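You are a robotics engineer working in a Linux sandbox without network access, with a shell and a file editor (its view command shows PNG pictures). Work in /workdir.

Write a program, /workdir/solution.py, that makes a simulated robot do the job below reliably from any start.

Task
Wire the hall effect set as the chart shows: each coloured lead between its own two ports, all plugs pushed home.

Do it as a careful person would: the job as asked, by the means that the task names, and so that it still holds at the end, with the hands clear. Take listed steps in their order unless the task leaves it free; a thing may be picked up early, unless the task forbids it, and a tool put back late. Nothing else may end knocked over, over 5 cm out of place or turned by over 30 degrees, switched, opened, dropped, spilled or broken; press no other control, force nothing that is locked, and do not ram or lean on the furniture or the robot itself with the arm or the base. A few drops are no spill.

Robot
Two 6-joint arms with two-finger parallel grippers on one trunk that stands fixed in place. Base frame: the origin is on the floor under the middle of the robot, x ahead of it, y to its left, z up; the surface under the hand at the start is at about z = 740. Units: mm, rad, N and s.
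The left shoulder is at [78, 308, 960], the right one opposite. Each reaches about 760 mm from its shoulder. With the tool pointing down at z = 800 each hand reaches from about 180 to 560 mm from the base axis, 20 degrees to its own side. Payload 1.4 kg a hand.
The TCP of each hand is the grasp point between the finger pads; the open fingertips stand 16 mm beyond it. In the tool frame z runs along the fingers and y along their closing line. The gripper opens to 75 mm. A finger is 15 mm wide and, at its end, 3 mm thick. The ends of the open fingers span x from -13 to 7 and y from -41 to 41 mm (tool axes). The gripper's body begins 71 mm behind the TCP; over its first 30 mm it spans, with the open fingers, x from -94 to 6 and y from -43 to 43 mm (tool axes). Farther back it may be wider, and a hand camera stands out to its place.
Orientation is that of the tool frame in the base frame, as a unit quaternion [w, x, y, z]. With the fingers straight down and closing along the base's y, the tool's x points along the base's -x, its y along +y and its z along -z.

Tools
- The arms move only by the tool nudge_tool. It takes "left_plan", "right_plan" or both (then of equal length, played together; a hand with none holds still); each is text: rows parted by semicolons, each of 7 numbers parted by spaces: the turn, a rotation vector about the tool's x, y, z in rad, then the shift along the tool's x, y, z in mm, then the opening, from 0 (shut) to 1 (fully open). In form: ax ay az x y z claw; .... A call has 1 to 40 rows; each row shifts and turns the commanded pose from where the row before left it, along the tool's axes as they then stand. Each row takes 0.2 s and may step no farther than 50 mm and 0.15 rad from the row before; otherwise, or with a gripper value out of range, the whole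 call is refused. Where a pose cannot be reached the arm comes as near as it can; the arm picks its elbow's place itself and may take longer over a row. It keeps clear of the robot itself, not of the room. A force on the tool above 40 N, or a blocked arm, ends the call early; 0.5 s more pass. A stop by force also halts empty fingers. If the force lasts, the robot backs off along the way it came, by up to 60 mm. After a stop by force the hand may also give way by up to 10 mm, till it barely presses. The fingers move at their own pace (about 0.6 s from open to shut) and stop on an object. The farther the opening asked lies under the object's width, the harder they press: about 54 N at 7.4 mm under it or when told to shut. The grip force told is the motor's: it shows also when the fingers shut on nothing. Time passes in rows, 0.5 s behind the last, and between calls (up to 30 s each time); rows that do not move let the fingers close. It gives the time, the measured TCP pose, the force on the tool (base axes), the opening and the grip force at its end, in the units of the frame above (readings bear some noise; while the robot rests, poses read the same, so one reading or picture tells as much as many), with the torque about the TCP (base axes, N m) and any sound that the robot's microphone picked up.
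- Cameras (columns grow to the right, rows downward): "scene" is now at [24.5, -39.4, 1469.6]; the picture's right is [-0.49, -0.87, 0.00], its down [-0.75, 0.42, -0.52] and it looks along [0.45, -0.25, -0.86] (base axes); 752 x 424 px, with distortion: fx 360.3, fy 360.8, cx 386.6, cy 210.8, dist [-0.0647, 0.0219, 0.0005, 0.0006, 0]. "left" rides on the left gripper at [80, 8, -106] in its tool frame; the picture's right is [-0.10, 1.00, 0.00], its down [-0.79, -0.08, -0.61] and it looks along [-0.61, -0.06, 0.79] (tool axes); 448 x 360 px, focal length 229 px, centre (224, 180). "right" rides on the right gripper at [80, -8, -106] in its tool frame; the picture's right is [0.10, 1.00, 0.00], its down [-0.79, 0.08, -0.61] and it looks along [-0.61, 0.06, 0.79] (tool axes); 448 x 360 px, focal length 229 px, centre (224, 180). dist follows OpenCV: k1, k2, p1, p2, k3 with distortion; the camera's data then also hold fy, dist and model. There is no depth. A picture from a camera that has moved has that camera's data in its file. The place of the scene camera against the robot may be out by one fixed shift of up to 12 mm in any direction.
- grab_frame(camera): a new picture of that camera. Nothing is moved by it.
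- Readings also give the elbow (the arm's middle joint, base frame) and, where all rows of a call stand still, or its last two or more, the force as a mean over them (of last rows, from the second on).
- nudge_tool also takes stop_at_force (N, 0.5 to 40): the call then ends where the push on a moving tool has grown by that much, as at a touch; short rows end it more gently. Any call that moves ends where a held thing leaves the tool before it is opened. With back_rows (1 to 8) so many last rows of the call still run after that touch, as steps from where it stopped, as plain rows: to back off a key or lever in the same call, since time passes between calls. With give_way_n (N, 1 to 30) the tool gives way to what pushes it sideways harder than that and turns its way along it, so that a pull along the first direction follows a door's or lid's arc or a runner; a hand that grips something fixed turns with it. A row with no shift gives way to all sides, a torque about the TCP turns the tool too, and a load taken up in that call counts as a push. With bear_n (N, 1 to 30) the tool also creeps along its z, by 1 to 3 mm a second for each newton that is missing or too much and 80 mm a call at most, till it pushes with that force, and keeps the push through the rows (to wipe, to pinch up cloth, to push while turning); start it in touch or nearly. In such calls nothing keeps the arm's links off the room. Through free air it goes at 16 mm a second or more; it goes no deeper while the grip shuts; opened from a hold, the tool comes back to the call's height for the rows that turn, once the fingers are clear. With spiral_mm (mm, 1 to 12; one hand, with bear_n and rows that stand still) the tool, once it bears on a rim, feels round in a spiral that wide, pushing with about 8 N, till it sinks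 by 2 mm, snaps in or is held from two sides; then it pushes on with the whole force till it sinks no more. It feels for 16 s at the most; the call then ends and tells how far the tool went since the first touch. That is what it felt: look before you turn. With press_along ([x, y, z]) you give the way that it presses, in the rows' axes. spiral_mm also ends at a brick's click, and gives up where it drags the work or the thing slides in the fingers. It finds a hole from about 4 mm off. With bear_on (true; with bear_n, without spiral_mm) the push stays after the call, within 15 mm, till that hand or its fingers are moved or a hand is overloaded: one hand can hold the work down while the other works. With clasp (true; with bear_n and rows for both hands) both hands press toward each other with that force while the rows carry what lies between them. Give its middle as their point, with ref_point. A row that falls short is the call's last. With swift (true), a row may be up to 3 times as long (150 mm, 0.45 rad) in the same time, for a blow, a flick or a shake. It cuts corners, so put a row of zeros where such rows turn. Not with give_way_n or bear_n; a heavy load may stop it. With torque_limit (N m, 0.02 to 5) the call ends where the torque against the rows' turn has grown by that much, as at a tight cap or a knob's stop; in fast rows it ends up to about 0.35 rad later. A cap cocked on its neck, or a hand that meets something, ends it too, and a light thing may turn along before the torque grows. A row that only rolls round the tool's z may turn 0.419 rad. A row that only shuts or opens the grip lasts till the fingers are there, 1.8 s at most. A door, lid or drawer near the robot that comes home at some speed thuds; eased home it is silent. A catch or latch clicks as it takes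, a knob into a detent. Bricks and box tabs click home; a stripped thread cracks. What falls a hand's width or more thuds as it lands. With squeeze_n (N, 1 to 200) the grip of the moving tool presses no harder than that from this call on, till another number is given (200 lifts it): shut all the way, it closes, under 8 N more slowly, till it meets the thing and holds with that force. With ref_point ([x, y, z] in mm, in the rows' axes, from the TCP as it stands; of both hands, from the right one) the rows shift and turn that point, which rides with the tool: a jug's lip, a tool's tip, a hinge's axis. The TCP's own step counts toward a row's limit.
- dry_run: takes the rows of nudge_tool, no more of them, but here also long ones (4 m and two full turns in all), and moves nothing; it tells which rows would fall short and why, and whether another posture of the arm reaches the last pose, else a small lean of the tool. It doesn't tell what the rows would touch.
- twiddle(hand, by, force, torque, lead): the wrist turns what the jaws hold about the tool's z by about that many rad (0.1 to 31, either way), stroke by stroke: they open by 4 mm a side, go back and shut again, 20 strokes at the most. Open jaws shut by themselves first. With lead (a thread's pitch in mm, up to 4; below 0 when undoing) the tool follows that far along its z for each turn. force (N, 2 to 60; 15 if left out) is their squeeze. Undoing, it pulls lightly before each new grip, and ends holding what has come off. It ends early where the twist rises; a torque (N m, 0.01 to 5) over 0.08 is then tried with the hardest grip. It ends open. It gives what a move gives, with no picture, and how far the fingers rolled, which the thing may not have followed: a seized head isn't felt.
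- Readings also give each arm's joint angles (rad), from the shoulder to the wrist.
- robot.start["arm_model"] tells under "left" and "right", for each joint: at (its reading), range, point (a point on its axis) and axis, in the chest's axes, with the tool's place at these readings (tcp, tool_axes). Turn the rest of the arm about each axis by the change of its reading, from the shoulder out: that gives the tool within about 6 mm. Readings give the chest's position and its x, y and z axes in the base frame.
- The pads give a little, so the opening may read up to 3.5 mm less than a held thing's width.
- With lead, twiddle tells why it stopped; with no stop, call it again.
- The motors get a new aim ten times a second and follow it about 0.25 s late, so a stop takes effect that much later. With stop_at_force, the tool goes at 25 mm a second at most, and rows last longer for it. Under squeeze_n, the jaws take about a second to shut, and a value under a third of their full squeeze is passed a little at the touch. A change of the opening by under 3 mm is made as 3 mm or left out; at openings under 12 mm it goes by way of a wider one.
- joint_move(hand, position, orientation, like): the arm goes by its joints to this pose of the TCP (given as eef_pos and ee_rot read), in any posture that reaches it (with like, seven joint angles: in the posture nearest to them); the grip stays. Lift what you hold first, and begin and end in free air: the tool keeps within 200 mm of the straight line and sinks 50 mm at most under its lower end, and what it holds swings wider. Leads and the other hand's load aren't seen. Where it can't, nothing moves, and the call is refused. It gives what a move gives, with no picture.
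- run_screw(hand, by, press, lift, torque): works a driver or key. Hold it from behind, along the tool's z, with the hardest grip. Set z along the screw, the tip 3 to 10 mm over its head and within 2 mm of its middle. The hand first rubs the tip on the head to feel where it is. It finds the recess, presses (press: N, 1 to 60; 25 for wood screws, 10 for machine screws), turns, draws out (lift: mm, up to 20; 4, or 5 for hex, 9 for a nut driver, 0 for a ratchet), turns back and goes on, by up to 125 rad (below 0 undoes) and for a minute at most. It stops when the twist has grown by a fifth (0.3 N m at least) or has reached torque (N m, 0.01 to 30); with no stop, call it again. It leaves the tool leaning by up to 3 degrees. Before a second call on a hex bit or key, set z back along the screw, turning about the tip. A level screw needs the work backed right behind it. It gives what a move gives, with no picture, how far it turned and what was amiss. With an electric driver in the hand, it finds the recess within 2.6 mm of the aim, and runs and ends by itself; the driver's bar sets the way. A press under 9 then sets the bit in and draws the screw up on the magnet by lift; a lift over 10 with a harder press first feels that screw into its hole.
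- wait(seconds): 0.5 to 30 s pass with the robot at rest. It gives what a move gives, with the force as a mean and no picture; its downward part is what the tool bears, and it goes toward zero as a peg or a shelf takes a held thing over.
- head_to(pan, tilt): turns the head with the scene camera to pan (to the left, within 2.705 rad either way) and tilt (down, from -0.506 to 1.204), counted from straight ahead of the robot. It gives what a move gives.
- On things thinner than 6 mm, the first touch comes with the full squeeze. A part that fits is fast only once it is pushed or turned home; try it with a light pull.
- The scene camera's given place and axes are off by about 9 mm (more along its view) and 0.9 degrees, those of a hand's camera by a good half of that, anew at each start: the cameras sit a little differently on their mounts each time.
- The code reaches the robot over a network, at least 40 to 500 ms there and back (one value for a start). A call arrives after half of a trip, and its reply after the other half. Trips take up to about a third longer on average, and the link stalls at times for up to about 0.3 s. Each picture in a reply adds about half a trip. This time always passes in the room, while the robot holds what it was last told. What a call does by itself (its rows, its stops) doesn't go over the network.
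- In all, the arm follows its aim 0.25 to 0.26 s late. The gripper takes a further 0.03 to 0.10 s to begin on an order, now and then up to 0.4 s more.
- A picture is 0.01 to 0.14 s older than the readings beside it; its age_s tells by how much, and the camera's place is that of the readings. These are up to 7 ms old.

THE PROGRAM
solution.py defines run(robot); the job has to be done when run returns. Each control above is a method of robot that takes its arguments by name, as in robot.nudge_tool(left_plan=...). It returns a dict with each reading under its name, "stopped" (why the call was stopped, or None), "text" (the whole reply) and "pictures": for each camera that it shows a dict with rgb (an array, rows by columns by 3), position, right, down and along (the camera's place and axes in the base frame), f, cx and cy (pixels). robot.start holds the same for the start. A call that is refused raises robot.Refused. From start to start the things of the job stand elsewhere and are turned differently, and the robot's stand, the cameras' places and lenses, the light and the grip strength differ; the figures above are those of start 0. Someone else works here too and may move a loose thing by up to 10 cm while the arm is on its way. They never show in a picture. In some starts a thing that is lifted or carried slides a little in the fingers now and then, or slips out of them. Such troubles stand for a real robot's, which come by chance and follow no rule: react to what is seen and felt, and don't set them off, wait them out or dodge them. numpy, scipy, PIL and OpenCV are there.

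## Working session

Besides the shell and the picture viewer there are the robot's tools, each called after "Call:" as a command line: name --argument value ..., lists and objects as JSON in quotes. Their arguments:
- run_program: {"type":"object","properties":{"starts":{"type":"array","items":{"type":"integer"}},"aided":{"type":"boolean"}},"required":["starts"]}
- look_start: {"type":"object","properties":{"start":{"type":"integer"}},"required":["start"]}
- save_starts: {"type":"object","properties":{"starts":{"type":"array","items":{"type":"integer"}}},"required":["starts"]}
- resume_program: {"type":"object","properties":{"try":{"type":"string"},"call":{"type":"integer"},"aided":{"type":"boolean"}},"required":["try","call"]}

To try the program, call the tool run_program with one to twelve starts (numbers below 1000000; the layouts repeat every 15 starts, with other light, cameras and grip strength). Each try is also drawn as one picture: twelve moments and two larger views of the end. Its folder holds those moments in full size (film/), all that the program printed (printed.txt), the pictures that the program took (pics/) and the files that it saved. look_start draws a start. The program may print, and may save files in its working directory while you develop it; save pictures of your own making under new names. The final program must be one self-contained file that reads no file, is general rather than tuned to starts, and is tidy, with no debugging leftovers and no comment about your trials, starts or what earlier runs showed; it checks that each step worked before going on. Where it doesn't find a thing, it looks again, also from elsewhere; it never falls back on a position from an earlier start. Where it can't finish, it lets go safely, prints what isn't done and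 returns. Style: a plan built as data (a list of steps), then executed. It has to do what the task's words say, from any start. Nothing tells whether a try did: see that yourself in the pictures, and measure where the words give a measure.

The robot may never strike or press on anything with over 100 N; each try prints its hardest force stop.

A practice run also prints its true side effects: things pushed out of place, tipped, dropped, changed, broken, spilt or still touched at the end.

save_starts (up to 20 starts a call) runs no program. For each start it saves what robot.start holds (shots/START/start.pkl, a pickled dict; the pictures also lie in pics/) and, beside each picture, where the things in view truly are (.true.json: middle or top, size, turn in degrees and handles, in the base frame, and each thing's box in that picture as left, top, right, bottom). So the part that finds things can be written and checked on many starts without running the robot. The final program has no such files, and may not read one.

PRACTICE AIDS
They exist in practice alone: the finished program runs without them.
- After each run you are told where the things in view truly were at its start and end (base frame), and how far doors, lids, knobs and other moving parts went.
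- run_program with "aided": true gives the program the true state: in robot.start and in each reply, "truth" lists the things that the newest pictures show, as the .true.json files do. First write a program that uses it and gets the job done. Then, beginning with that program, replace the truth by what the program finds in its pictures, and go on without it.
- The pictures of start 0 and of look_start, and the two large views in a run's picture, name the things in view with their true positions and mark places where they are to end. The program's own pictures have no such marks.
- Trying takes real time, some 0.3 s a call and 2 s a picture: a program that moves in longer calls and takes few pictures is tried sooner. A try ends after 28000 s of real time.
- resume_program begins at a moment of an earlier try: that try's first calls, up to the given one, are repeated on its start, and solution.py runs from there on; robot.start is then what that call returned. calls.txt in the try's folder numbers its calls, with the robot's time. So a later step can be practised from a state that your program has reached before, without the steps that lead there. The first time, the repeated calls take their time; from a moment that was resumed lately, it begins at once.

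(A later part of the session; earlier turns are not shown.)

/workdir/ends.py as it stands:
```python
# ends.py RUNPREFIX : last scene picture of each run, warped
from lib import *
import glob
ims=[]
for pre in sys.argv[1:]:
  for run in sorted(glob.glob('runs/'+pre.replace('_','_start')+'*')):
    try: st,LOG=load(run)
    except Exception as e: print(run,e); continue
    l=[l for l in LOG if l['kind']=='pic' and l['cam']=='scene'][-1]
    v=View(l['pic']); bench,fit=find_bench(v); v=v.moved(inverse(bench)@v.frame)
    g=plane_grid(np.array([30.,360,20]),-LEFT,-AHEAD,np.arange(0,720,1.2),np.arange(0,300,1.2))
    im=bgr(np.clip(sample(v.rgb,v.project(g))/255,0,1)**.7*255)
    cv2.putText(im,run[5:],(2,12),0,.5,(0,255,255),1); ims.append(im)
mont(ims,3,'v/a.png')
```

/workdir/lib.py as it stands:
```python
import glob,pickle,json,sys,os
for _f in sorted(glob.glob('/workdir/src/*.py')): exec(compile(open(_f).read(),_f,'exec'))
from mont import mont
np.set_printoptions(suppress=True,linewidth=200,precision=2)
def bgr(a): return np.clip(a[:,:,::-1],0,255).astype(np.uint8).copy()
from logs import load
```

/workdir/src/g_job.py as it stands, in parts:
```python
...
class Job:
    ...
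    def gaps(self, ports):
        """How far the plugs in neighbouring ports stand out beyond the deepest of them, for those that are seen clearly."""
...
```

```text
truly, at the start (base frame, mm): blue lead middle [327.0, 316.0, 743.0]; blue plug middle [442.0, 357.0, 745.0], turned -91.0 degrees; blue plug middle [441.0, 272.0, 745.0], turned -91.0 degrees; red lead middle [332.0, 159.0, 743.0]; red plug middle [427.0, 236.0, 745.0], turned -71.0 degrees; red plug middle [454.0, 156.0, 745.0], turned -71.0 degrees; white lead middle [300.0, -59.0, 743.0]; white plug middle [401.0, 10.0, 745.0], turned -76.0 degrees; white plug middle [422.0, -73.0, 745.0], turned -76.0 degrees; black lead middle [379.0, -73.0, 743.0]; black plug middle [492.0, -30.0, 745.0], turned -88.0 degrees; black plug middle [495.0, -114.0, 745.0], turned -91.0 degrees; yellow lead middle [329.0, -188.0, 743.0]; yellow plug middle [450.0, -179.0, 745.0], turned -106.0 degrees; yellow plug middle [427.0, -261.0, 745.0], turned -106.0 degrees; green lead middle [254.0, -276.0, 742.0]
truly, at the end (base frame, mm): blue lead middle [494.0, -178.0, 789.0]; blue plug middle [543.0, -255.0, 776.0], turned 91.0 degrees; blue plug middle [543.0, -78.0, 776.0], turned -90.0 degrees; red lead middle [436.0, 147.0, 757.0]; red plug middle [543.0, 235.0, 776.0], turned -90.0 degrees; red plug middle [543.0, 57.0, 776.0], turned -90.0 degrees; white lead middle [445.0, -233.0, 771.0]; white plug middle [543.0, -300.0, 776.0], turned 90.0 degrees; white plug middle [543.0, -123.0, 776.0], turned -90.0 degrees; black lead middle [444.0, 79.0, 757.0]; black plug middle [543.0, 190.0, 776.0], turned -90.0 degrees; black plug middle [543.0, -33.0, 776.0], turned -90.0 degrees; yellow lead middle [452.0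, -124.0, 762.0]; yellow plug middle [543.0, 12.0, 776.0], turned -89.0 degrees; yellow plug middle [543.0, -210.0, 776.0], turned -90.0 degrees; green lead middle [437.0, 188.0, 766.0]
                                                                                                                                                                                                                                                                                                                                                                                                                                                                                                                                                                                                                                                                                                                                                                                                                                                                                                                                                                                                                                                                                                                                                                                                                                                                                                                                                                                                                                                                                                                                                                                                                                                                                                                                                                                                                                                                                                                                                                                                                                                                                                                                                                                                                                                                                                      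                                                                                                                                                                                                                                                               
FILLED 12 time 1813 calls 937

start 58: the program ran to its end; ended at 938 s after 568 calls; force stops 0; side effects: none; picture: runs/028_start58/film.png
truly, at the start (base frame, mm): blue lead middle [273.0, 139.0, 742.0]; blue plug middle [345.0, 238.0, 745.0], turned -56.0 degrees; blue plug middle [392.0, 168.0, 745.0], turned -56.0 degrees; red lead middle [379.0, 57.0, 743.0]; red plug middle [471.0, 120.0, 745.0], turned -83.0 degrees; red plug middle [511.0, 38.0, 745.0], turned -79.0 degrees; white lead middle [392.0, 41.0, 743.0]; white plug middle [521.0, 67.0, 745.0], turned -92.0 degrees; white plug middle [490.0, -7.0, 745.0], turned -95.0 degrees; black lead middle [369.0, -70.0, 743.0]; black plug middle [489.0, -93.0, 745.0], turned -121.0 degrees; black plug middle [445.0, -166.0, 745.0], turned -121.0 degrees; yellow lead middle [369.0, -357.0, 743.0]; yellow plug middle [466.0, -284.0, 745.0], turned -68.0 degrees; yellow plug middle [492.0, -364.0, 745.0], turned -76.0 degrees; green lead middle [344.0, -470.0, 743.0]
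truly, at the end (base frame, mm): blue lead middle [438.0, -273.0, 765.0]; blue plug middle [543.0, -355.0, 776.0], turned 90.0 degrees; blue plug middle [543.0, -178.0, 776.0], turned -90.0 degrees; red lead middle [437.0, 47.0, 755.0]; red plug middle [543.0, 135.0, 776.0], turned -90.0 degrees; red plug middle [543.0, -43.0, 776.0], turned -90.0 degrees; white lead middle [471.0, -317.0, 757.0]; white plug middle [543.0, -400.0, 776.0], turned 90.0 degrees; white plug middle [543.0, -223.0, 776.0], turned -90.0 degrees; black lead middle [443.0, -19.0, 760.0]; black plug middle [543.0, 90.0, 776.0], turned -90.0 degrees; black plug middle [543.0, -133.0, 776.0], turned -90.0 degrees; yellow lead middle [445.0, -199.0, 755.0]; yellow plug middle [543.0, -88.0, 776.0], turned -90.0 degrees; yellow plug middle [543.0, -310.0, 776.0], turned -90.0 degrees; green lead middle [456.0, 95.0, 762.0]
                                                                                                                                                                                                                                                                                                                                                                                                                                                                                                                                                                                                                                                                                                                                                                                                                                                                                                                                                                                                                                                                                                                                                                                                                                                                                                                                                                                                                                                                                                                                                   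                                                                                                                                                                                                                                                                                                                                                                                                                                                                                                                                                                                                                                                                                                                                                                                                                                                                                                                                                                                                                   
FILLED 12 time 937 calls 568

start 59: the program ran to its end; ended at 802 s after 443 calls; force stops 0; side effects: none; picture: runs/028_start59/film.png
truly, at the start (base frame, mm): blue lead middle [259.0, 91.0, 742.0]; blue plug middle [338.0, 184.0, 745.0], turned -61.0 degrees; blue plug middle [380.0, 110.0, 745.0], turned -61.0 degrees; red lead middle [293.0, -35.0, 744.0]; red plug middle [392.0, 35.0, 745.0], turned -75.0 degrees; red plug middle [415.0, -47.0, 745.0], turned -76.0 degrees; white lead middle [351.0, -49.0, 743.0]; white plug middle [468.0, -10.0, 745.0], turned -92.0 degrees; white plug middle [463.0, -95.0, 745.0], turned -92.0 degrees; black lead middle [388.0, -243.0, 743.0]; black plug middle [509.0, -223.0, 745.0], turned -101.0 degrees; black plug middle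 [492.0, -307.0, 745.0], turned -100.0 degrees; yellow lead middle [308.0, -212.0, 743.0]; yellow plug middle [427.0, -180.0, 745.0], turned -94.0 degrees; yellow plug middle [418.0, -264.0, 745.0], turned -99.0 degrees; green lead middle [249.0, -418.0, 742.0]
truly, at the end (base frame, mm): blue lead middle [440.0, -275.0, 767.0]; blue plug middle [543.0, -355.0, 776.0], turned 90.0 degrees; blue plug middle [543.0, -178.0, 776.0], turned -90.0 degrees; red lead middle [438.0, 42.0, 755.0]; red plug middle [543.0, 135.0, 776.0], turned -90.0 degrees; red plug middle [543.0, -43.0, 776.0], turned -90.0 degrees; white lead middle [437.0, -308.0, 755.0]; white plug middle [543.0, -223.0, 776.0], turned -90.0 degrees; white plug middle [543.0, -400.0, 776.0], turned -90.0 degrees; black lead middle [443.0, -22.0, 756.0]; black plug middle [543.0, 90.0, 776.0], turned -90.0 degrees; black plug middle [543.0, -133.0, 776.0], turned -90.0 degrees; yellow lead middle [443.0, -198.0, 758.0]; yellow plug middle [543.0, -88.0, 776.0], turned -90.0 degrees; yellow plug middle [543.0, -310.0, 776.0], turned -90.0 degrees; green lead middle [447.0, 91.0, 774.0]
                                                                                                                                                                                                                                                                                                                                                                                                                                                                                                                                                                                                                                                                                                                                                                                                                                                                                                                                                                                                                                                                                                                                                                                                                                                                            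                                                                                                                                                                                                                                                                                                                                                                                                                                                                                                                                                                                                                                                                                                                                                                                                                                                                                                                                                                                                                                                                                                                                                                                                                                                                                          
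FILLED 12 time 802 calls 443

start 60: the program ran to its end; ended at 844 s after 472 calls; force stops 0; side effects: none; picture: runs/028_start60/film.png
truly, at the start (base frame, mm): blue lead middle [335.0, 130.0, 743.0]; blue plug middle [448.0, 176.0, 745.0], turned -88.0 degrees; blue plug middle [450.0, 91.0, 745.0], turned -88.0 degrees; red lead middle [342.0, 29.0, 743.0]; red plug middle [463.0, 48.0, 745.0], turned -101.0 degrees; red plug middle [446.0, -35.0, 745.0], turned -101.0 degrees; white lead middle [318.0, -25.0, 743.0]; white plug middle [436.0, 4.0, 745.0], turned -97.0 degrees; white plug middle [426.0, -81.0, 745.0], turned -97.0 degrees; black lead middle [395.0, -143.0, 743.0]; black plug middle [510.0, -101.0, 745.0], turned -91.0 degrees; black plug middle [509.0, -186.0, 745.0], turned -91.0 degrees; yellow lead middle [289.0, -243.0, 743.0]; yellow plug middle [408.0, -271.0, 745.0], turned -124.0 degrees; yellow plug middle [361.0, -342.0, 746.0], turned -123.0 degrees; green lead middle [376.0, -367.0, 743.0]
truly, at the end (base frame, mm): blue lead middle [437.0, -269.0, 759.0]; blue plug middle [543.0, -178.0, 776.0], turned 90.0 degrees; blue plug middle [543.0, -355.0, 776.0], turned -90.0 degrees; red lead middle [435.0, 51.0, 768.0]; red plug middle [543.0, 135.0, 776.0], turned -91.0 degrees; red plug middle [543.0, -43.0, 776.0], turned -90.0 degrees; white lead middle [438.0, -317.0, 760.0]; white plug middle [543.0, -400.0, 776.0], turned 90.0 degrees; white plug middle [543.0, -223.0, 776.0], turned -90.0 degrees; black lead middle [444.0, -25.0, 761.0]; black plug middle [543.0, 90.0, 776.0], turned -90.0 degrees; black plug middle [543.0, -133.0, 776.0], turned -90.0 degrees; yellow lead middle [441.0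, -200.0, 767.0]; yellow plug middle [543.0, -88.0, 776.0], turned -90.0 degrees; yellow plug middle [543.0, -310.0, 776.0], turned -90.0 degrees; green lead middle [443.0, 98.0, 772.0]
                                                                                                                                                                                                                                                                                                                                                                                                                                                                                                                                                                                                                                                                                                                                                                                                                                                                                                                                                                                                                                                                                                                                                                                                                                                                                                                                                                                                                                                                                                                                                                                                                                                                                                                                                                                                                                                                                                                                                                                                                                                                                                                                                                                                                                                                                                      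                                                                                                                                                                                                                                                                
FILLED 12 time 844 calls 472

start 61: the program ran to its end; ended at 1018 s after 539 calls; force stops 0; side effects: none; picture: runs/028_start61/film.png
truly, at the start (base frame, mm): blue lead middle [303.0, 270.0, 743.0]; blue plug middle [404.0, 339.0, 745.0], turned -76.0 degrees; blue plug middle [424.0, 256.0, 745.0], turned -76.0 degrees; red lead middle [293.0, 134.0, 743.0]; red plug middle [390.0, 207.0, 745.0], turned -74.0 degrees; red plug middle [414.0, 125.0, 745.0], turned -74.0 degrees; white lead middle [299.0, 14.0, 743.0]; white plug middle [415.0, 51.0, 745.0], turned -93.0 degrees; white plug middle [412.0, -34.0, 745.0], turned -93.0 degrees; black lead middle [253.0, -126.0, 743.0]; black plug middle [370.0, -88.0, 745.0], turned -92.0 degrees; black plug middle [366.0, -173.0, 745.0], turned -92.0 degrees; yellow lead middle [321.0, -278.0, 743.0]; yellow plug middle [438.0, -242.0, 745.0], turned -93.0 degrees; yellow plug middle [433.0, -327.0, 745.0], turned -93.0 degrees; green lead middle [328.0, -394.0, 743.0]
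truly, at the end (base frame, mm): blue lead middle [397.0, -235.0, 779.0]; blue plug middle [493.0, -128.0, 776.0], turned -90.0 degrees; blue plug middle [493.0, -305.0, 776.0], turned -90.0 degrees; red lead middle [387.0, 99.0, 757.0]; red plug middle [493.0, 185.0, 776.0], turned -90.0 degrees; red plug middle [493.0, 7.0, 776.0], turned -90.0 degrees; white lead middle [412.0, -277.0, 770.0]; white plug middle [492.0, -350.0, 776.0], turned 91.0 degrees; white plug middle [493.0, -173.0, 776.0], turned -90.0 degrees; black lead middle [393.0, 33.0, 764.0]; black plug middle [493.0, -83.0, 776.0], turned -90.0 degrees; black plug middle [493.0, 140.0, 776.0], turned 89.0 degrees; yellow lead middle [394.0, -151.0, 756.0]; yellow plug middle [493.0, -38.0, 776.0], turned -90.0 degrees; yellow plug middle [493.0, -260.0, 776.0], turned -90.0 degrees; green lead middle [408.0, 145.0, 759.0]
                                                                                                                                                                                                                                                                                                                                                                                                                                                                                                                                                                                                                                                                                                                                                                                                                                                                                                                                                                                                                                                                                                                                                                                                                                                                                                                                                                                                                                                                                                                                                     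                                                                                                                                                                                                                                                                                                                                                                                                                                                                                                                                                                                                                                                                                                                                                                                                                                                                                                                                                                                                                
FILLED 12 time 1018 calls 539

start 62: the program ran to its end; ended at 1361 s after 683 calls; force stops 9, the hardest at 40 N; side effects: none; picture: runs/028_start62/film.png
truly, at the start (base frame, mm): blue lead middle [269.0, 215.0, 742.0]; blue plug middle [370.0, 283.0, 745.0], turned -77.0 degrees; blue plug middle [390.0, 200.0, 745.0], turned -77.0 degrees; red lead middle [337.0, 72.0, 743.0]; red plug middle [436.0, 144.0, 745.0], turned -72.0 degrees; red plug middle [459.0, 64.0, 745.0], turned -79.0 degrees; white lead middle [366.0, 59.0, 743.0]; white plug middle [481.0, 103.0, 745.0], turned -90.0 degrees; white plug middle [480.0, 17.0, 745.0], turned -85.0 degrees; black lead middle [385.0, -69.0, 743.0]; black plug middle [494.0, -15.0, 745.0], turned -84.0 degrees; black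 plug middle [503.0, -99.0, 745.0], turned -84.0 degrees; yellow lead middle [309.0, -154.0, 743.0]; yellow plug middle [431.0, -154.0, 745.0], turned -110.0 degrees; yellow plug middle [402.0, -233.0, 745.0], turned -110.0 degrees; green lead middle [321.0, -292.0, 743.0]
truly, at the end (base frame, mm): blue lead middle [436.0, -164.0, 758.0]; blue plug middle [543.0, -78.0, 776.0], turned -90.0 degrees; blue plug middle [543.0, -255.0, 776.0], turned -91.0 degrees; red lead middle [436.0, 150.0, 762.0]; red plug middle [543.0, 235.0, 776.0], turned -90.0 degrees; red plug middle [543.0, 57.0, 776.0], turned -90.0 degrees; white lead middle [468.0, -221.0, 757.0]; white plug middle [543.0, -123.0, 776.0], turned -90.0 degrees; white plug middle [543.0, -300.0, 776.0], turned -90.0 degrees; black lead middle [450.0, 75.0, 760.0]; black plug middle [543.0, 190.0, 776.0], turned -90.0 degrees; black plug middle [543.0, -33.0, 776.0], turned -90.0 degrees; yellow lead middle [471.0, -100.0, 771.0]; yellow plug middle [543.0, 12.0, 776.0], turned 90.0 degrees; yellow plug middle [543.0, -210.0, 776.0], turned -90.0 degrees; green lead middle [470.0, 191.0, 769.0]
                                                                                                                                                                                                                                                                                                                                                                                                                                                                                                                                                                                                                                                                                                                                                                                                                                                                                                                                                                                                                                                                                                                                                                                                                                                                  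                                                                                                                                                                                                                                                                                                                                                                                                                                                                                                                                                                                                                                                                                                                                                                                                                                                                                                                                                                                                                                                                                                                                                                                                                                                                                                   
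FILLED 12 time 1360 calls 683

start 63: the program ran to its end; ended at 1215 s after 585 calls; force stops 1, the hardest at 40 N; side effects: none; picture: runs/028_start63/film.png
truly, at the start (base frame, mm): blue lead middle [238.0, 185.0, 741.0]; blue plug middle [329.0, 267.0, 745.0], turned -68.0 degrees; blue plug middle [360.0, 189.0, 745.0], turned -68.0 degrees; red lead middle [347.0, 86.0, 743.0]; red plug middle [460.0, 133.0, 745.0], turned -88.0 degrees; red plug middle [463.0, 48.0, 745.0], turned -88.0 degrees; white lead middle [318.0, -42.0, 743.0]; white plug middle [436.0, 4.0, 745.0], turned -85.0 degrees; white plug middle [428.0, -80.0, 745.0], turned -87.0 degrees; black lead middle [357.0, -64.0, 743.0]; black plug middle [478.0, -45.0, 745.0], turned -102.0 degrees; black plug middle [459.0, -129.0, 745.0], turned -98.0 degrees; yellow lead middle [329.0, -241.0, 743.0]; yellow plug middle [440.0, -190.0, 745.0], turned -86.0 degrees; yellow plug middle [447.0, -275.0, 745.0], turned -86.0 degrees; green lead middle [337.0, -288.0, 743.0]
truly, at the end (base frame, mm): blue lead middle [435.0, -166.0, 765.0]; blue plug middle [543.0, -78.0, 776.0], turned -90.0 degrees; blue plug middle [543.0, -255.0, 776.0], turned -89.0 degrees; red lead middle [437.0, 148.0, 756.0]; red plug middle [543.0, 235.0, 776.0], turned -90.0 degrees; red plug middle [543.0, 57.0, 776.0], turned -90.0 degrees; white lead middle [437.0, -216.0, 761.0]; white plug middle [543.0, -300.0, 776.0], turned 90.0 degrees; white plug middle [543.0, -123.0, 776.0], turned -90.0 degrees; black lead middle [443.0, 77.0, 761.0]; black plug middle [543.0, 190.0, 776.0], turned -90.0 degrees; black plug middle [542.0, -32.0, 776.0], turned -92.0 degrees; yellow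 lead middle [444.0, -94.0, 759.0]; yellow plug middle [543.0, -210.0, 776.0], turned -90.0 degrees; yellow plug middle [543.0, 12.0, 776.0], turned 90.0 degrees; green lead middle [452.0, 192.0, 769.0]
                                                                                                                                                                                                                                                                                                                                                                                                                                                                                                                                                                                                                                                                                                                                                                                                                                                                                                                                                                                                                                                                                                                                                                                                                                                                                                                                                                                                                                                                                                                                                                                                                                                                                                                                                                                                                                                                                                                                                                                                                                                                                                                                                                                                                                                                                     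                                                                                                                                                                                                                                                                                
FILLED 12 time 1214 calls 585
```

```bash
cd /workdir; cat > sm2.sh <<'EOF'
#!/bin/bash
# troubles only, short
for r in runs/$1_*; do echo "== ${r#runs/}: picks $(grep -c '] pick' $r/printed.txt) lifts $(grep -c '] lift_out' $r/printed.txt) draws $(grep -c '] draw_out' $r/printed.txt) tries $(grep -c '  try ' $r/printed.txt) in $(grep -c ' IN$' $r/printed.txt) close $(grep -c 'too close' $r/printed.txt) again $(grep -c press_again $r/printed.txt)"; grep -v -E '^\[.*(pick|lift_out|insert|set_down|draw_out|press_again)|^    try|^    held|^    home.*[0-9!b)] *$|^ *$|too close|^FILLED|^    gaps[^?]*$|stopped in row' $r/printed.txt | cut -c1-140 | tail -${2:-14}; done
EOF
chmod +x sm2.sh; ./sm2.sh 028 12; python3 ends.py 028
```

```text
== 028_start52: picks 18 lifts 6 draws 2 tries 19 in 15 close 2 again 0
    home 14:11.7(-3) 17:12.0(-3) 20:11.9(-3) 22:11.8(-3) 24:10.6(-4) UNSEATED
    pull -7:10.8(-5) -9:-57.6(-25) OUT ([468.0, 140.0, 749.0], -90.0, 75)
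    home 14:11.1(-4) 17:11.6(-3) 20:11.7(-3) 22:11.7(-3) 24:11.7(-3) UNSEATED
    pull -3:11.4(-5) STAYS ([538.0, 135.0, 776.0], -90.0, 90)
red lead: the plug stands in port OUT+ short of home
[610 #373] reseat 1
    home 14:14.3(-4) 17:15.5(-3) 20:15.4(-3) 22:15.2(-3) 24:15.4(-3) UNSEATED
    pull -7:15.1(-4) -9:14.2(-4) -12:-74.3(4) OUT ([447.0, 146.0, 750.0], -90.0, 72)
[660 #398] clear 1
    407 heard: pop
    pull -7:13.2(0) -9:12.6(-1) -12:-64.0(19) OUT ([462.0, 99.0, 747.0], 86.0, 81)
    gaps #534 GUARD 0.13 OUT+ 0.32 OUT- ?
== 028_start53: picks 25 lifts 4 draws 4 tries 14 in 12 close 6 again 0
    look #333 fit 0.22 pitch 2 pin [-0.6  0.6  1.5] sock 3 ([496.0, -173.0, 781.0], -103.0, 148) 9.6
white lead: the plug did not go into port PROBE as it was held
white lead: the white plug at -80, -211, turned -30 is not there
white lead: the white plug at -163, -201, turned 169 is not there
yellow lead: the cord has left the fingers
== 028_start54: picks 17 lifts 6 draws 2 tries 15 in 12 close 2 again 0
blue lead: the plug did not go into port 4 as it was held
== 028_start55: picks 15 lifts 6 draws 1 tries 15 in 12 close 0 again 0
    home 14:16.7(-4) 17:16.9(-4) 20:17.1(-3) 22:17.8(-2) 24:17.8(-3) UNSEATED
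    pull -3:17.9(-5) STAYS ([488.0, -355.0, 776.0], -91.0, 90)
blue lead: the plug stands in port LO short of home
[206 #117] reseat 10
red lead: the red plug at -76, 219, turned 26 cannot be taken as it lies
red lead: the red plug at -75, 219, turned 26 cannot be taken as it lies
    home 14:13.0(-5) 17:13.4(-5) 20:13.8(-5) 22:13.8(-5) 24:14.2(-4) UNSEATED
    pull -3:15.4(-5) STAYS ([488.0, -400.0, 776.0], -91.0, 91)
white lead: the plug stands in port FIELD short of home
[825 #426] reseat 11
== 028_start56: picks 18 lifts 5 draws 2 tries 12 in 12 close 3 again 0
blue lead: the plug did not go into port 4 as it was held
== 028_start57: picks 55 lifts 7 draws 5 tries 17 in 12 close 11 again 0
blue lead: the blue plug at -114, -30, turned 114 is not there
blue lead: the blue cord at -83, -57, turned 63 cannot be taken as it lies
blue lead: the blue cord at -82, -58, turned 68 cannot be taken as it lies
blue lead: the blue plug at -114, -31, turned 115 is not there
blue lead: the blue cord at -83, -58, turned 63 cannot be taken as it lies
blue lead: the fingers closed to 1.8 mm on the blue plug at -115, -21, turned 85
blue lead: the hand is held back by 30 mm
    gaps #819 HI -0.01 LO ? FIELD 0.01
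blue lead: the blue plug at -173, -134, turned 146 is not there
    857 heard: thud
blue lead: the fingers closed to 2.2 mm on the blue plug at -134, -154, turned -29
blue lead: the hand is held back by 91 mm
== 028_start58: picks 25 lifts 5 draws 3 tries 19 in 12 close 7 again 1
black lead: the black plug at -73, 21, turned -31 cannot be taken as it lies
black lead: the black plug at -74, 21, turned -34 cannot be taken as it lies
black lead: the black plug at -119, -51, turned -29 is not there
    home 14:13.9(0) 17:13.9(0) 20:13.7(0) 22:13.9(0) 24:13.6(0) UNSEATED
== 028_start59: picks 14 lifts 6 draws 1 tries 16 in 12 close 1 again 0
== 028_start60: picks 15 lifts 5 draws 1 tries 13 in 12 close 1 again 1
    116 heard: thud
    MOVED #416 yellow 2 None -> [542.0, -88.0, 776.0]
    MOVED #437 yellow 2 542.0 -> [543.0, -88.0, 776.0]
    home 14:12.5(0) 17:12.2(0) 20:12.7(0) 22:11.9(0) 24:11.9(0) UNSEATED
== 028_start61: picks 20 lifts 5 draws 3 tries 14 in 12 close 0 again 1
    MOVED #221 white FIELD None -> [492.0, -350.0, 775.0]
    look #264 fit 0.52 pitch 13 pin [-4.7 -0.1 -0.3] sock 0 ([438.0, -306.0, 775.0], 78.0, 99) 10.0
blue lead: the plug did not go into port LO as it was held
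blue lead: the blue plug at -91, -117, turned -41 is not there
blue lead: the blue plug at -188, -327, turned -125 cannot be taken as it lies
blue lead: the blue plug at -188, -328, turned -125 cannot be taken as it lies
    home 14:14.6(0) 17:14.4(0) 20:14.5(0) 22:14.1(0) 24:13.9(0) UNSEATED
== 028_start62: picks 20 lifts 5 draws 4 tries 27 in 15 close 0 again 0
    pull -3:-16.5(12) OUT ([507.0, 60.0, 766.0], -90.0, 85)
    home 14:12.4(-8) 17:12.6(-7) 20:12.9(-7) 22:12.7(-7) 24:12.8(-7) UNSEATED
    pull -3:-18.5(10) OUT ([507.0, 62.0, 765.0], -90.0, 85)
red lead: the plug did not go into port 1 as it was held
    look #363 fit 0.52 pitch 11 pin [-1.3 -0.2  4.5] sock 3 ([490.0, 56.0, 776.0], -90.0, 98) 9.5
    look #370 fit 0.48 pitch 10 pin [-2.4 -0.4  4.6] sock 3 ([496.0, 60.0, 779.0], -90.0, 88) 9.5
    look #377 fit 0.49 pitch 10 pin [-2.4 -0.4  4.6] sock 3 ([496.0, 59.0, 777.0], -90.0, 89) 9.5
    look #384 fit 0.51 pitch 10 pin [-1.8 -0.2  4.3] sock 3 ([496.0, 58.0, 779.0], -90.0, 89) 9.5
    look #398 fit 0.50 pitch 10 pin [-1.8 -0.2  4.3] sock 3 ([495.0, 57.0, 779.0], -90.0, 91) 9.5
    home 14:9.0(-12) 17:10.4(-11) 20:9.7(-11) 22:10.8(-10) 24:10.7(-10) UNSEATED
    pull -3:-17.9(10) OUT ([505.0, 60.0, 768.0], -91.0, 82)
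red lead: the plug did not go into port 1 as it was held
== 028_start63: picks 19 lifts 4 draws 2 tries 18 in 13 close 1 again 0
    MOVED #196 black 3 None -> [542.0, -33.0, 775.0]
white lead: the white plug at -100, 52, turned 9 is not there
    home 14:12.2(-6) 17:12.3(-6) 20:12.6(-6) 22:12.7(-6) 24:12.6(-6) UNSEATED
    pull -3:12.9(-7) STAYS ([536.0, -255.0, 776.0], -90.0, 91)
blue lead: the plug stands in port LO short of home
[1021 #494] reseat 10
    home 14:12.6(-5) 17:13.0(-5) 20:13.0(-5) 22:13.0(-5) 24:13.1(-4) UNSEATED
    pull -7:-48.1(-19) OUT ([477.0, -259.0, 750.0], -91.0, 78)
    home 14:10.1(-5) 17:10.9(-5) 20:11.2(-4) 22:11.4(-4) 24:11.4(-4) UNSEATED
    pull -3:12.4(-5) STAYS ([538.0, -255.0, 776.0], -90.0, 90)
blue lead: the plug stands in port LO short of home
[1107 #533] reseat 10
```

View /workdir/v/a.png

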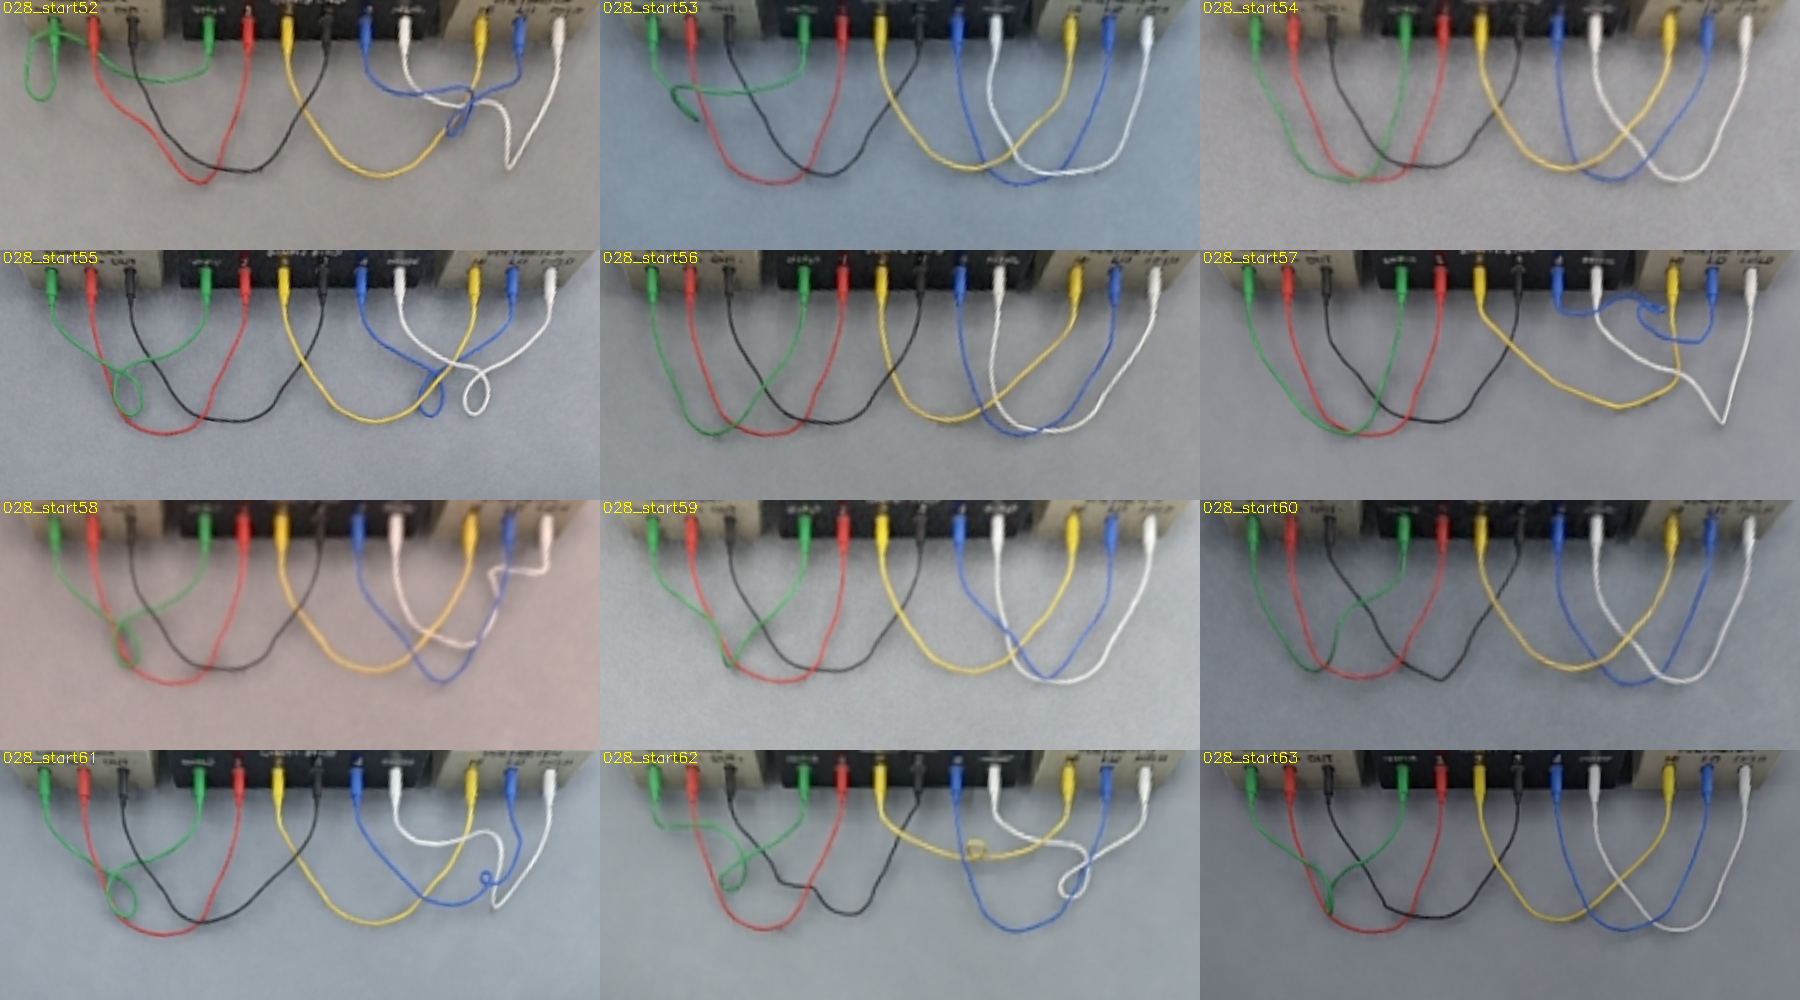

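```bash
cd /workdir && ls && wc -l src/*.py
```

```text
__pycache__
an1.py
an10.py
an11.py
an2.py
an3.py
an4.py
an5.py
an6.py
an7.py
an8.py
an9.py
b.sh
ba.py
ba2.py
ba3.py
ba4.py
ba5.py
ba6.py
br.sh
cam.py
common.py
dev
ends.py
gaps_025.pkl
gd.py
ge.py
ge2.pkl
ge2.py
ge3.py
gv.py
gw.py
hand.py
hp.py
keep
kin.py
lib.py
logs.py
mkheld.py
mont.py
pics
replay.py
runs
sc.py
sc2.py
shots
sm.sh
sm2.sh
solution.py
src
start0
states
t1.py
t2.py
tc.py
tf.py
tg.py
th0.py
th1.py
th2.py
th3.py
th4.py
tp.py
tpl.py
tr.py
tr2.py
ts.py
tv.py
v
   95 src/a_geometry.py
   92 src/b_view.py
  152 src/c_bench.py
  382 src/d_plugs.py
  337 src/e_arm.py
  146 src/f_plan.py
  571 src/g_job.py
   25 src/h_run.py
 1800 total
```

```bash
cd /workdir && cat src/a_geometry.py src/b_view.py
```

```text
import contextlib
import copy
import itertools
import math

import cv2
import numpy as np
from scipy import ndimage
from scipy.optimize import least_squares

# ---------------------------------------------------------------- geometry


def turn(vector):
    """Rotation matrix of a rotation vector."""
    return cv2.Rodrigues(np.asarray(vector, float))[0]


def turn_vector(matrix):
    """Rotation vector of a rotation matrix (turns below half a circle)."""
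    skew = np.array([matrix[2, 1] - matrix[1, 2], matrix[0, 2] - matrix[2, 0], matrix[1, 0] - matrix[0, 1]]) / 2
    size = np.linalg.norm(skew)
    return skew * (math.atan2(size, (np.trace(matrix) - 1) / 2) / size if size > 1e-12 else 1.0)


def pose(position, rotation=None):
    result = np.eye(4)
    result[:3, 3] = position
    if rotation is not None:
        result[:3, :3] = rotation
    return result


def inverse(frame):
    return pose(-frame[:3, :3].T @ frame[:3, 3], frame[:3, :3].T)


def apply(frame, points):
    return np.asarray(points, float) @ frame[:3, :3].T + frame[:3, 3]


def shifted(frame, shift):
    return pose(frame[:3, 3] + shift, frame[:3, :3])


def small_pose(six):
    return pose(six[:3], turn(six[3:]))


def difference(to, start):
    """Shift and turn, in base axes, that lead from one pose to another."""
    return np.r_[to[:3, 3] - start[:3, 3], turn_vector(to[:3, :3] @ start[:3, :3].T)]


def between(start, to, share):
    step = difference(to, start) * share
    return pose(start[:3, 3] + step[:3], turn(step[3:]) @ start[:3, :3])


def unit(vector):
    return np.asarray(vector, float) / np.linalg.norm(vector)


def heading(yaw):
    return np.array([math.cos(yaw), math.sin(yaw), 0.0])


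def wrap(angle):
    return (angle + math.pi) % (2 * math.pi) - math.pi


def hand_rotation(yaw, tilt):
    """Fingers down, leaning by tilt toward the heading yaw, and closing across it."""
    return turn([0, 0, yaw]) @ turn([0, -tilt, 0]) @ np.diag([-1.0, 1.0, -1.0])


def yaw_rotations(yaws):
    cos, sin, zero = np.cos(yaws), np.sin(yaws), np.zeros_like(yaws)
    return np.stack([cos, -sin, zero, sin, cos, zero, zero, zero, zero + 1], axis=-1).reshape(-1, 3, 3)


def grid(*axes):
    return np.stack(np.meshgrid(*axes, indexing="ij"), axis=-1).reshape(-1, len(axes))


def from_quaternion(quaternion):
    w, *vector = unit(quaternion)
    size = np.linalg.norm(vector)
    return turn(np.array(vector) / max(size, 1e-12) * 2 * math.atan2(size, w))


def to_quaternion(matrix):
    vector = cv2.Rodrigues(matrix)[0].ravel()
    angle = np.linalg.norm(vector)
    return [math.cos(angle / 2), *(float(v) for v in vector / max(angle, 1e-12) * math.sin(angle / 2))]


# ---------------------------------------------------------------- pictures


def camera_pose(picture):
    u, _, vt = np.linalg.svd(np.array([picture["right"], picture["down"], picture["along"]], float).T)
    return pose(picture["position"], u @ vt)


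class View:
    """A picture with the best known pose of its camera."""

    def __init__(self, picture, frame=None):
        self.rgb = np.asarray(picture["rgb"], np.float32)
        self.grey = self.rgb.mean(axis=2)
        self.frame = camera_pose(picture) if frame is None else frame
        self.focal = np.array([picture["f"], picture.get("fy", picture["f"])], float)
        self.centre = np.array([picture["cx"], picture["cy"]], float) - 0.5
        self.dist = np.array(picture.get("dist", np.zeros(5)), float)

    def moved(self, frame):
        """The same picture with another pose of its camera."""
        other = copy.copy(self)
        other.frame = frame
        return other

    def distort(self, flat):
        k1, k2, p1, p2, k3 = self.dist
        x, y = flat[..., 0], flat[..., 1]
        r2 = np.minimum(x * x + y * y, 2.5)
        radial = 1 + r2 * (k1 + r2 * (k2 + r2 * k3))
        return np.stack([x * radial + 2 * p1 * x * y + p2 * (r2 + 2 * x * x),
                         y * radial + 2 * p2 * x * y + p1 * (r2 + 2 * y * y)], axis=-1)

    def project(self, points):
        local = apply(inverse(self.frame), points)
        flat = local[..., :2] / np.maximum(local[..., 2:], 1e-3)
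        return (self.distort(flat) if self.dist.any() else flat) * self.focal + self.centre

    def rays(self, pixels):
        wanted = (np.asarray(pixels, float) - self.centre) / self.focal
        flat = wanted.copy()
        for _ in range(8 if self.dist.any() else 0):
            flat += wanted - self.distort(flat)
        return np.concatenate([flat, np.ones_like(flat[..., :1])], axis=-1) @ self.frame[:3, :3].T

    def on_plane(self, pixels, point, normal):
        rays, eye = self.rays(pixels), self.frame[:3, 3]
        return eye + rays * (np.dot(np.asarray(point) - eye, normal) / (rays @ np.asarray(normal, float)))[..., None]

    def sees(self, pixels, margin=0):
        height, width = self.grey.shape
        return np.all((pixels >= margin) & (pixels <= np.array([width, height]) - 1 - margin), axis=-1)


def sample(image, pixels, outside=0.0):
    """Interpolated values of an image at an array of pixels."""
    flat = np.clip(pixels, -1e4, 1e4).astype(np.float32).reshape(-1, 2)
    block = np.resize(flat, (-(-len(flat) // 256), 256, 2))
    values = cv2.remap(image, block, None, cv2.INTER_LINEAR, borderMode=cv2.BORDER_CONSTANT, borderValue=[float(outside)] * 4)
    return values.reshape((-1,) + image.shape[2:])[:len(flat)].reshape(pixels.shape[:-1] + image.shape[2:])


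def plane_grid(origin, across, down, columns, rows):
    """Points origin + column * across + row * down, as an array of rows by columns."""
    return origin + np.asarray(columns)[None, :, None] * across + np.asarray(rows)[:, None, None] * down


def peaks(score, least, apart):
    """Rows and columns of the local maxima above least, the best first."""
    found = np.argwhere((score == ndimage.maximum_filter(score, size=apart)) & (score > least))
    return found[np.argsort(-score[tuple(found.T)])]


def peak_offset(score, row, column):
    """Where between the cells a maximum lies, as (rows, columns)."""
    offsets = []
    for line, at in ((score[:, column], row), (score[row], column)):
        bend = 2 * line[at] - line[at - 1] - line[at + 1] if 0 < at < len(line) - 1 else 0
        offsets.append((line[at + 1] - line[at - 1]) / (2 * bend) if bend > 1e-9 else 0.0)
    return np.array(offsets)


def correlate(image, pattern, mask, grain=1.0):
    """Normalised correlation with a pattern under a mask, at each place of the image."""
    mask = (mask / mask.sum()).astype(np.float32)
    pattern = pattern - (pattern * mask).sum()
    pattern = (pattern * mask / math.sqrt((pattern ** 2 * mask).sum())).astype(np.float32)
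    image = image - image.mean()
    spread = cv2.filter2D(image * image, -1, mask) - cv2.filter2D(image, -1, mask) ** 2
    return cv2.filter2D(image, -1, pattern) / np.sqrt(np.maximum(spread, 0) + grain ** 2)
```

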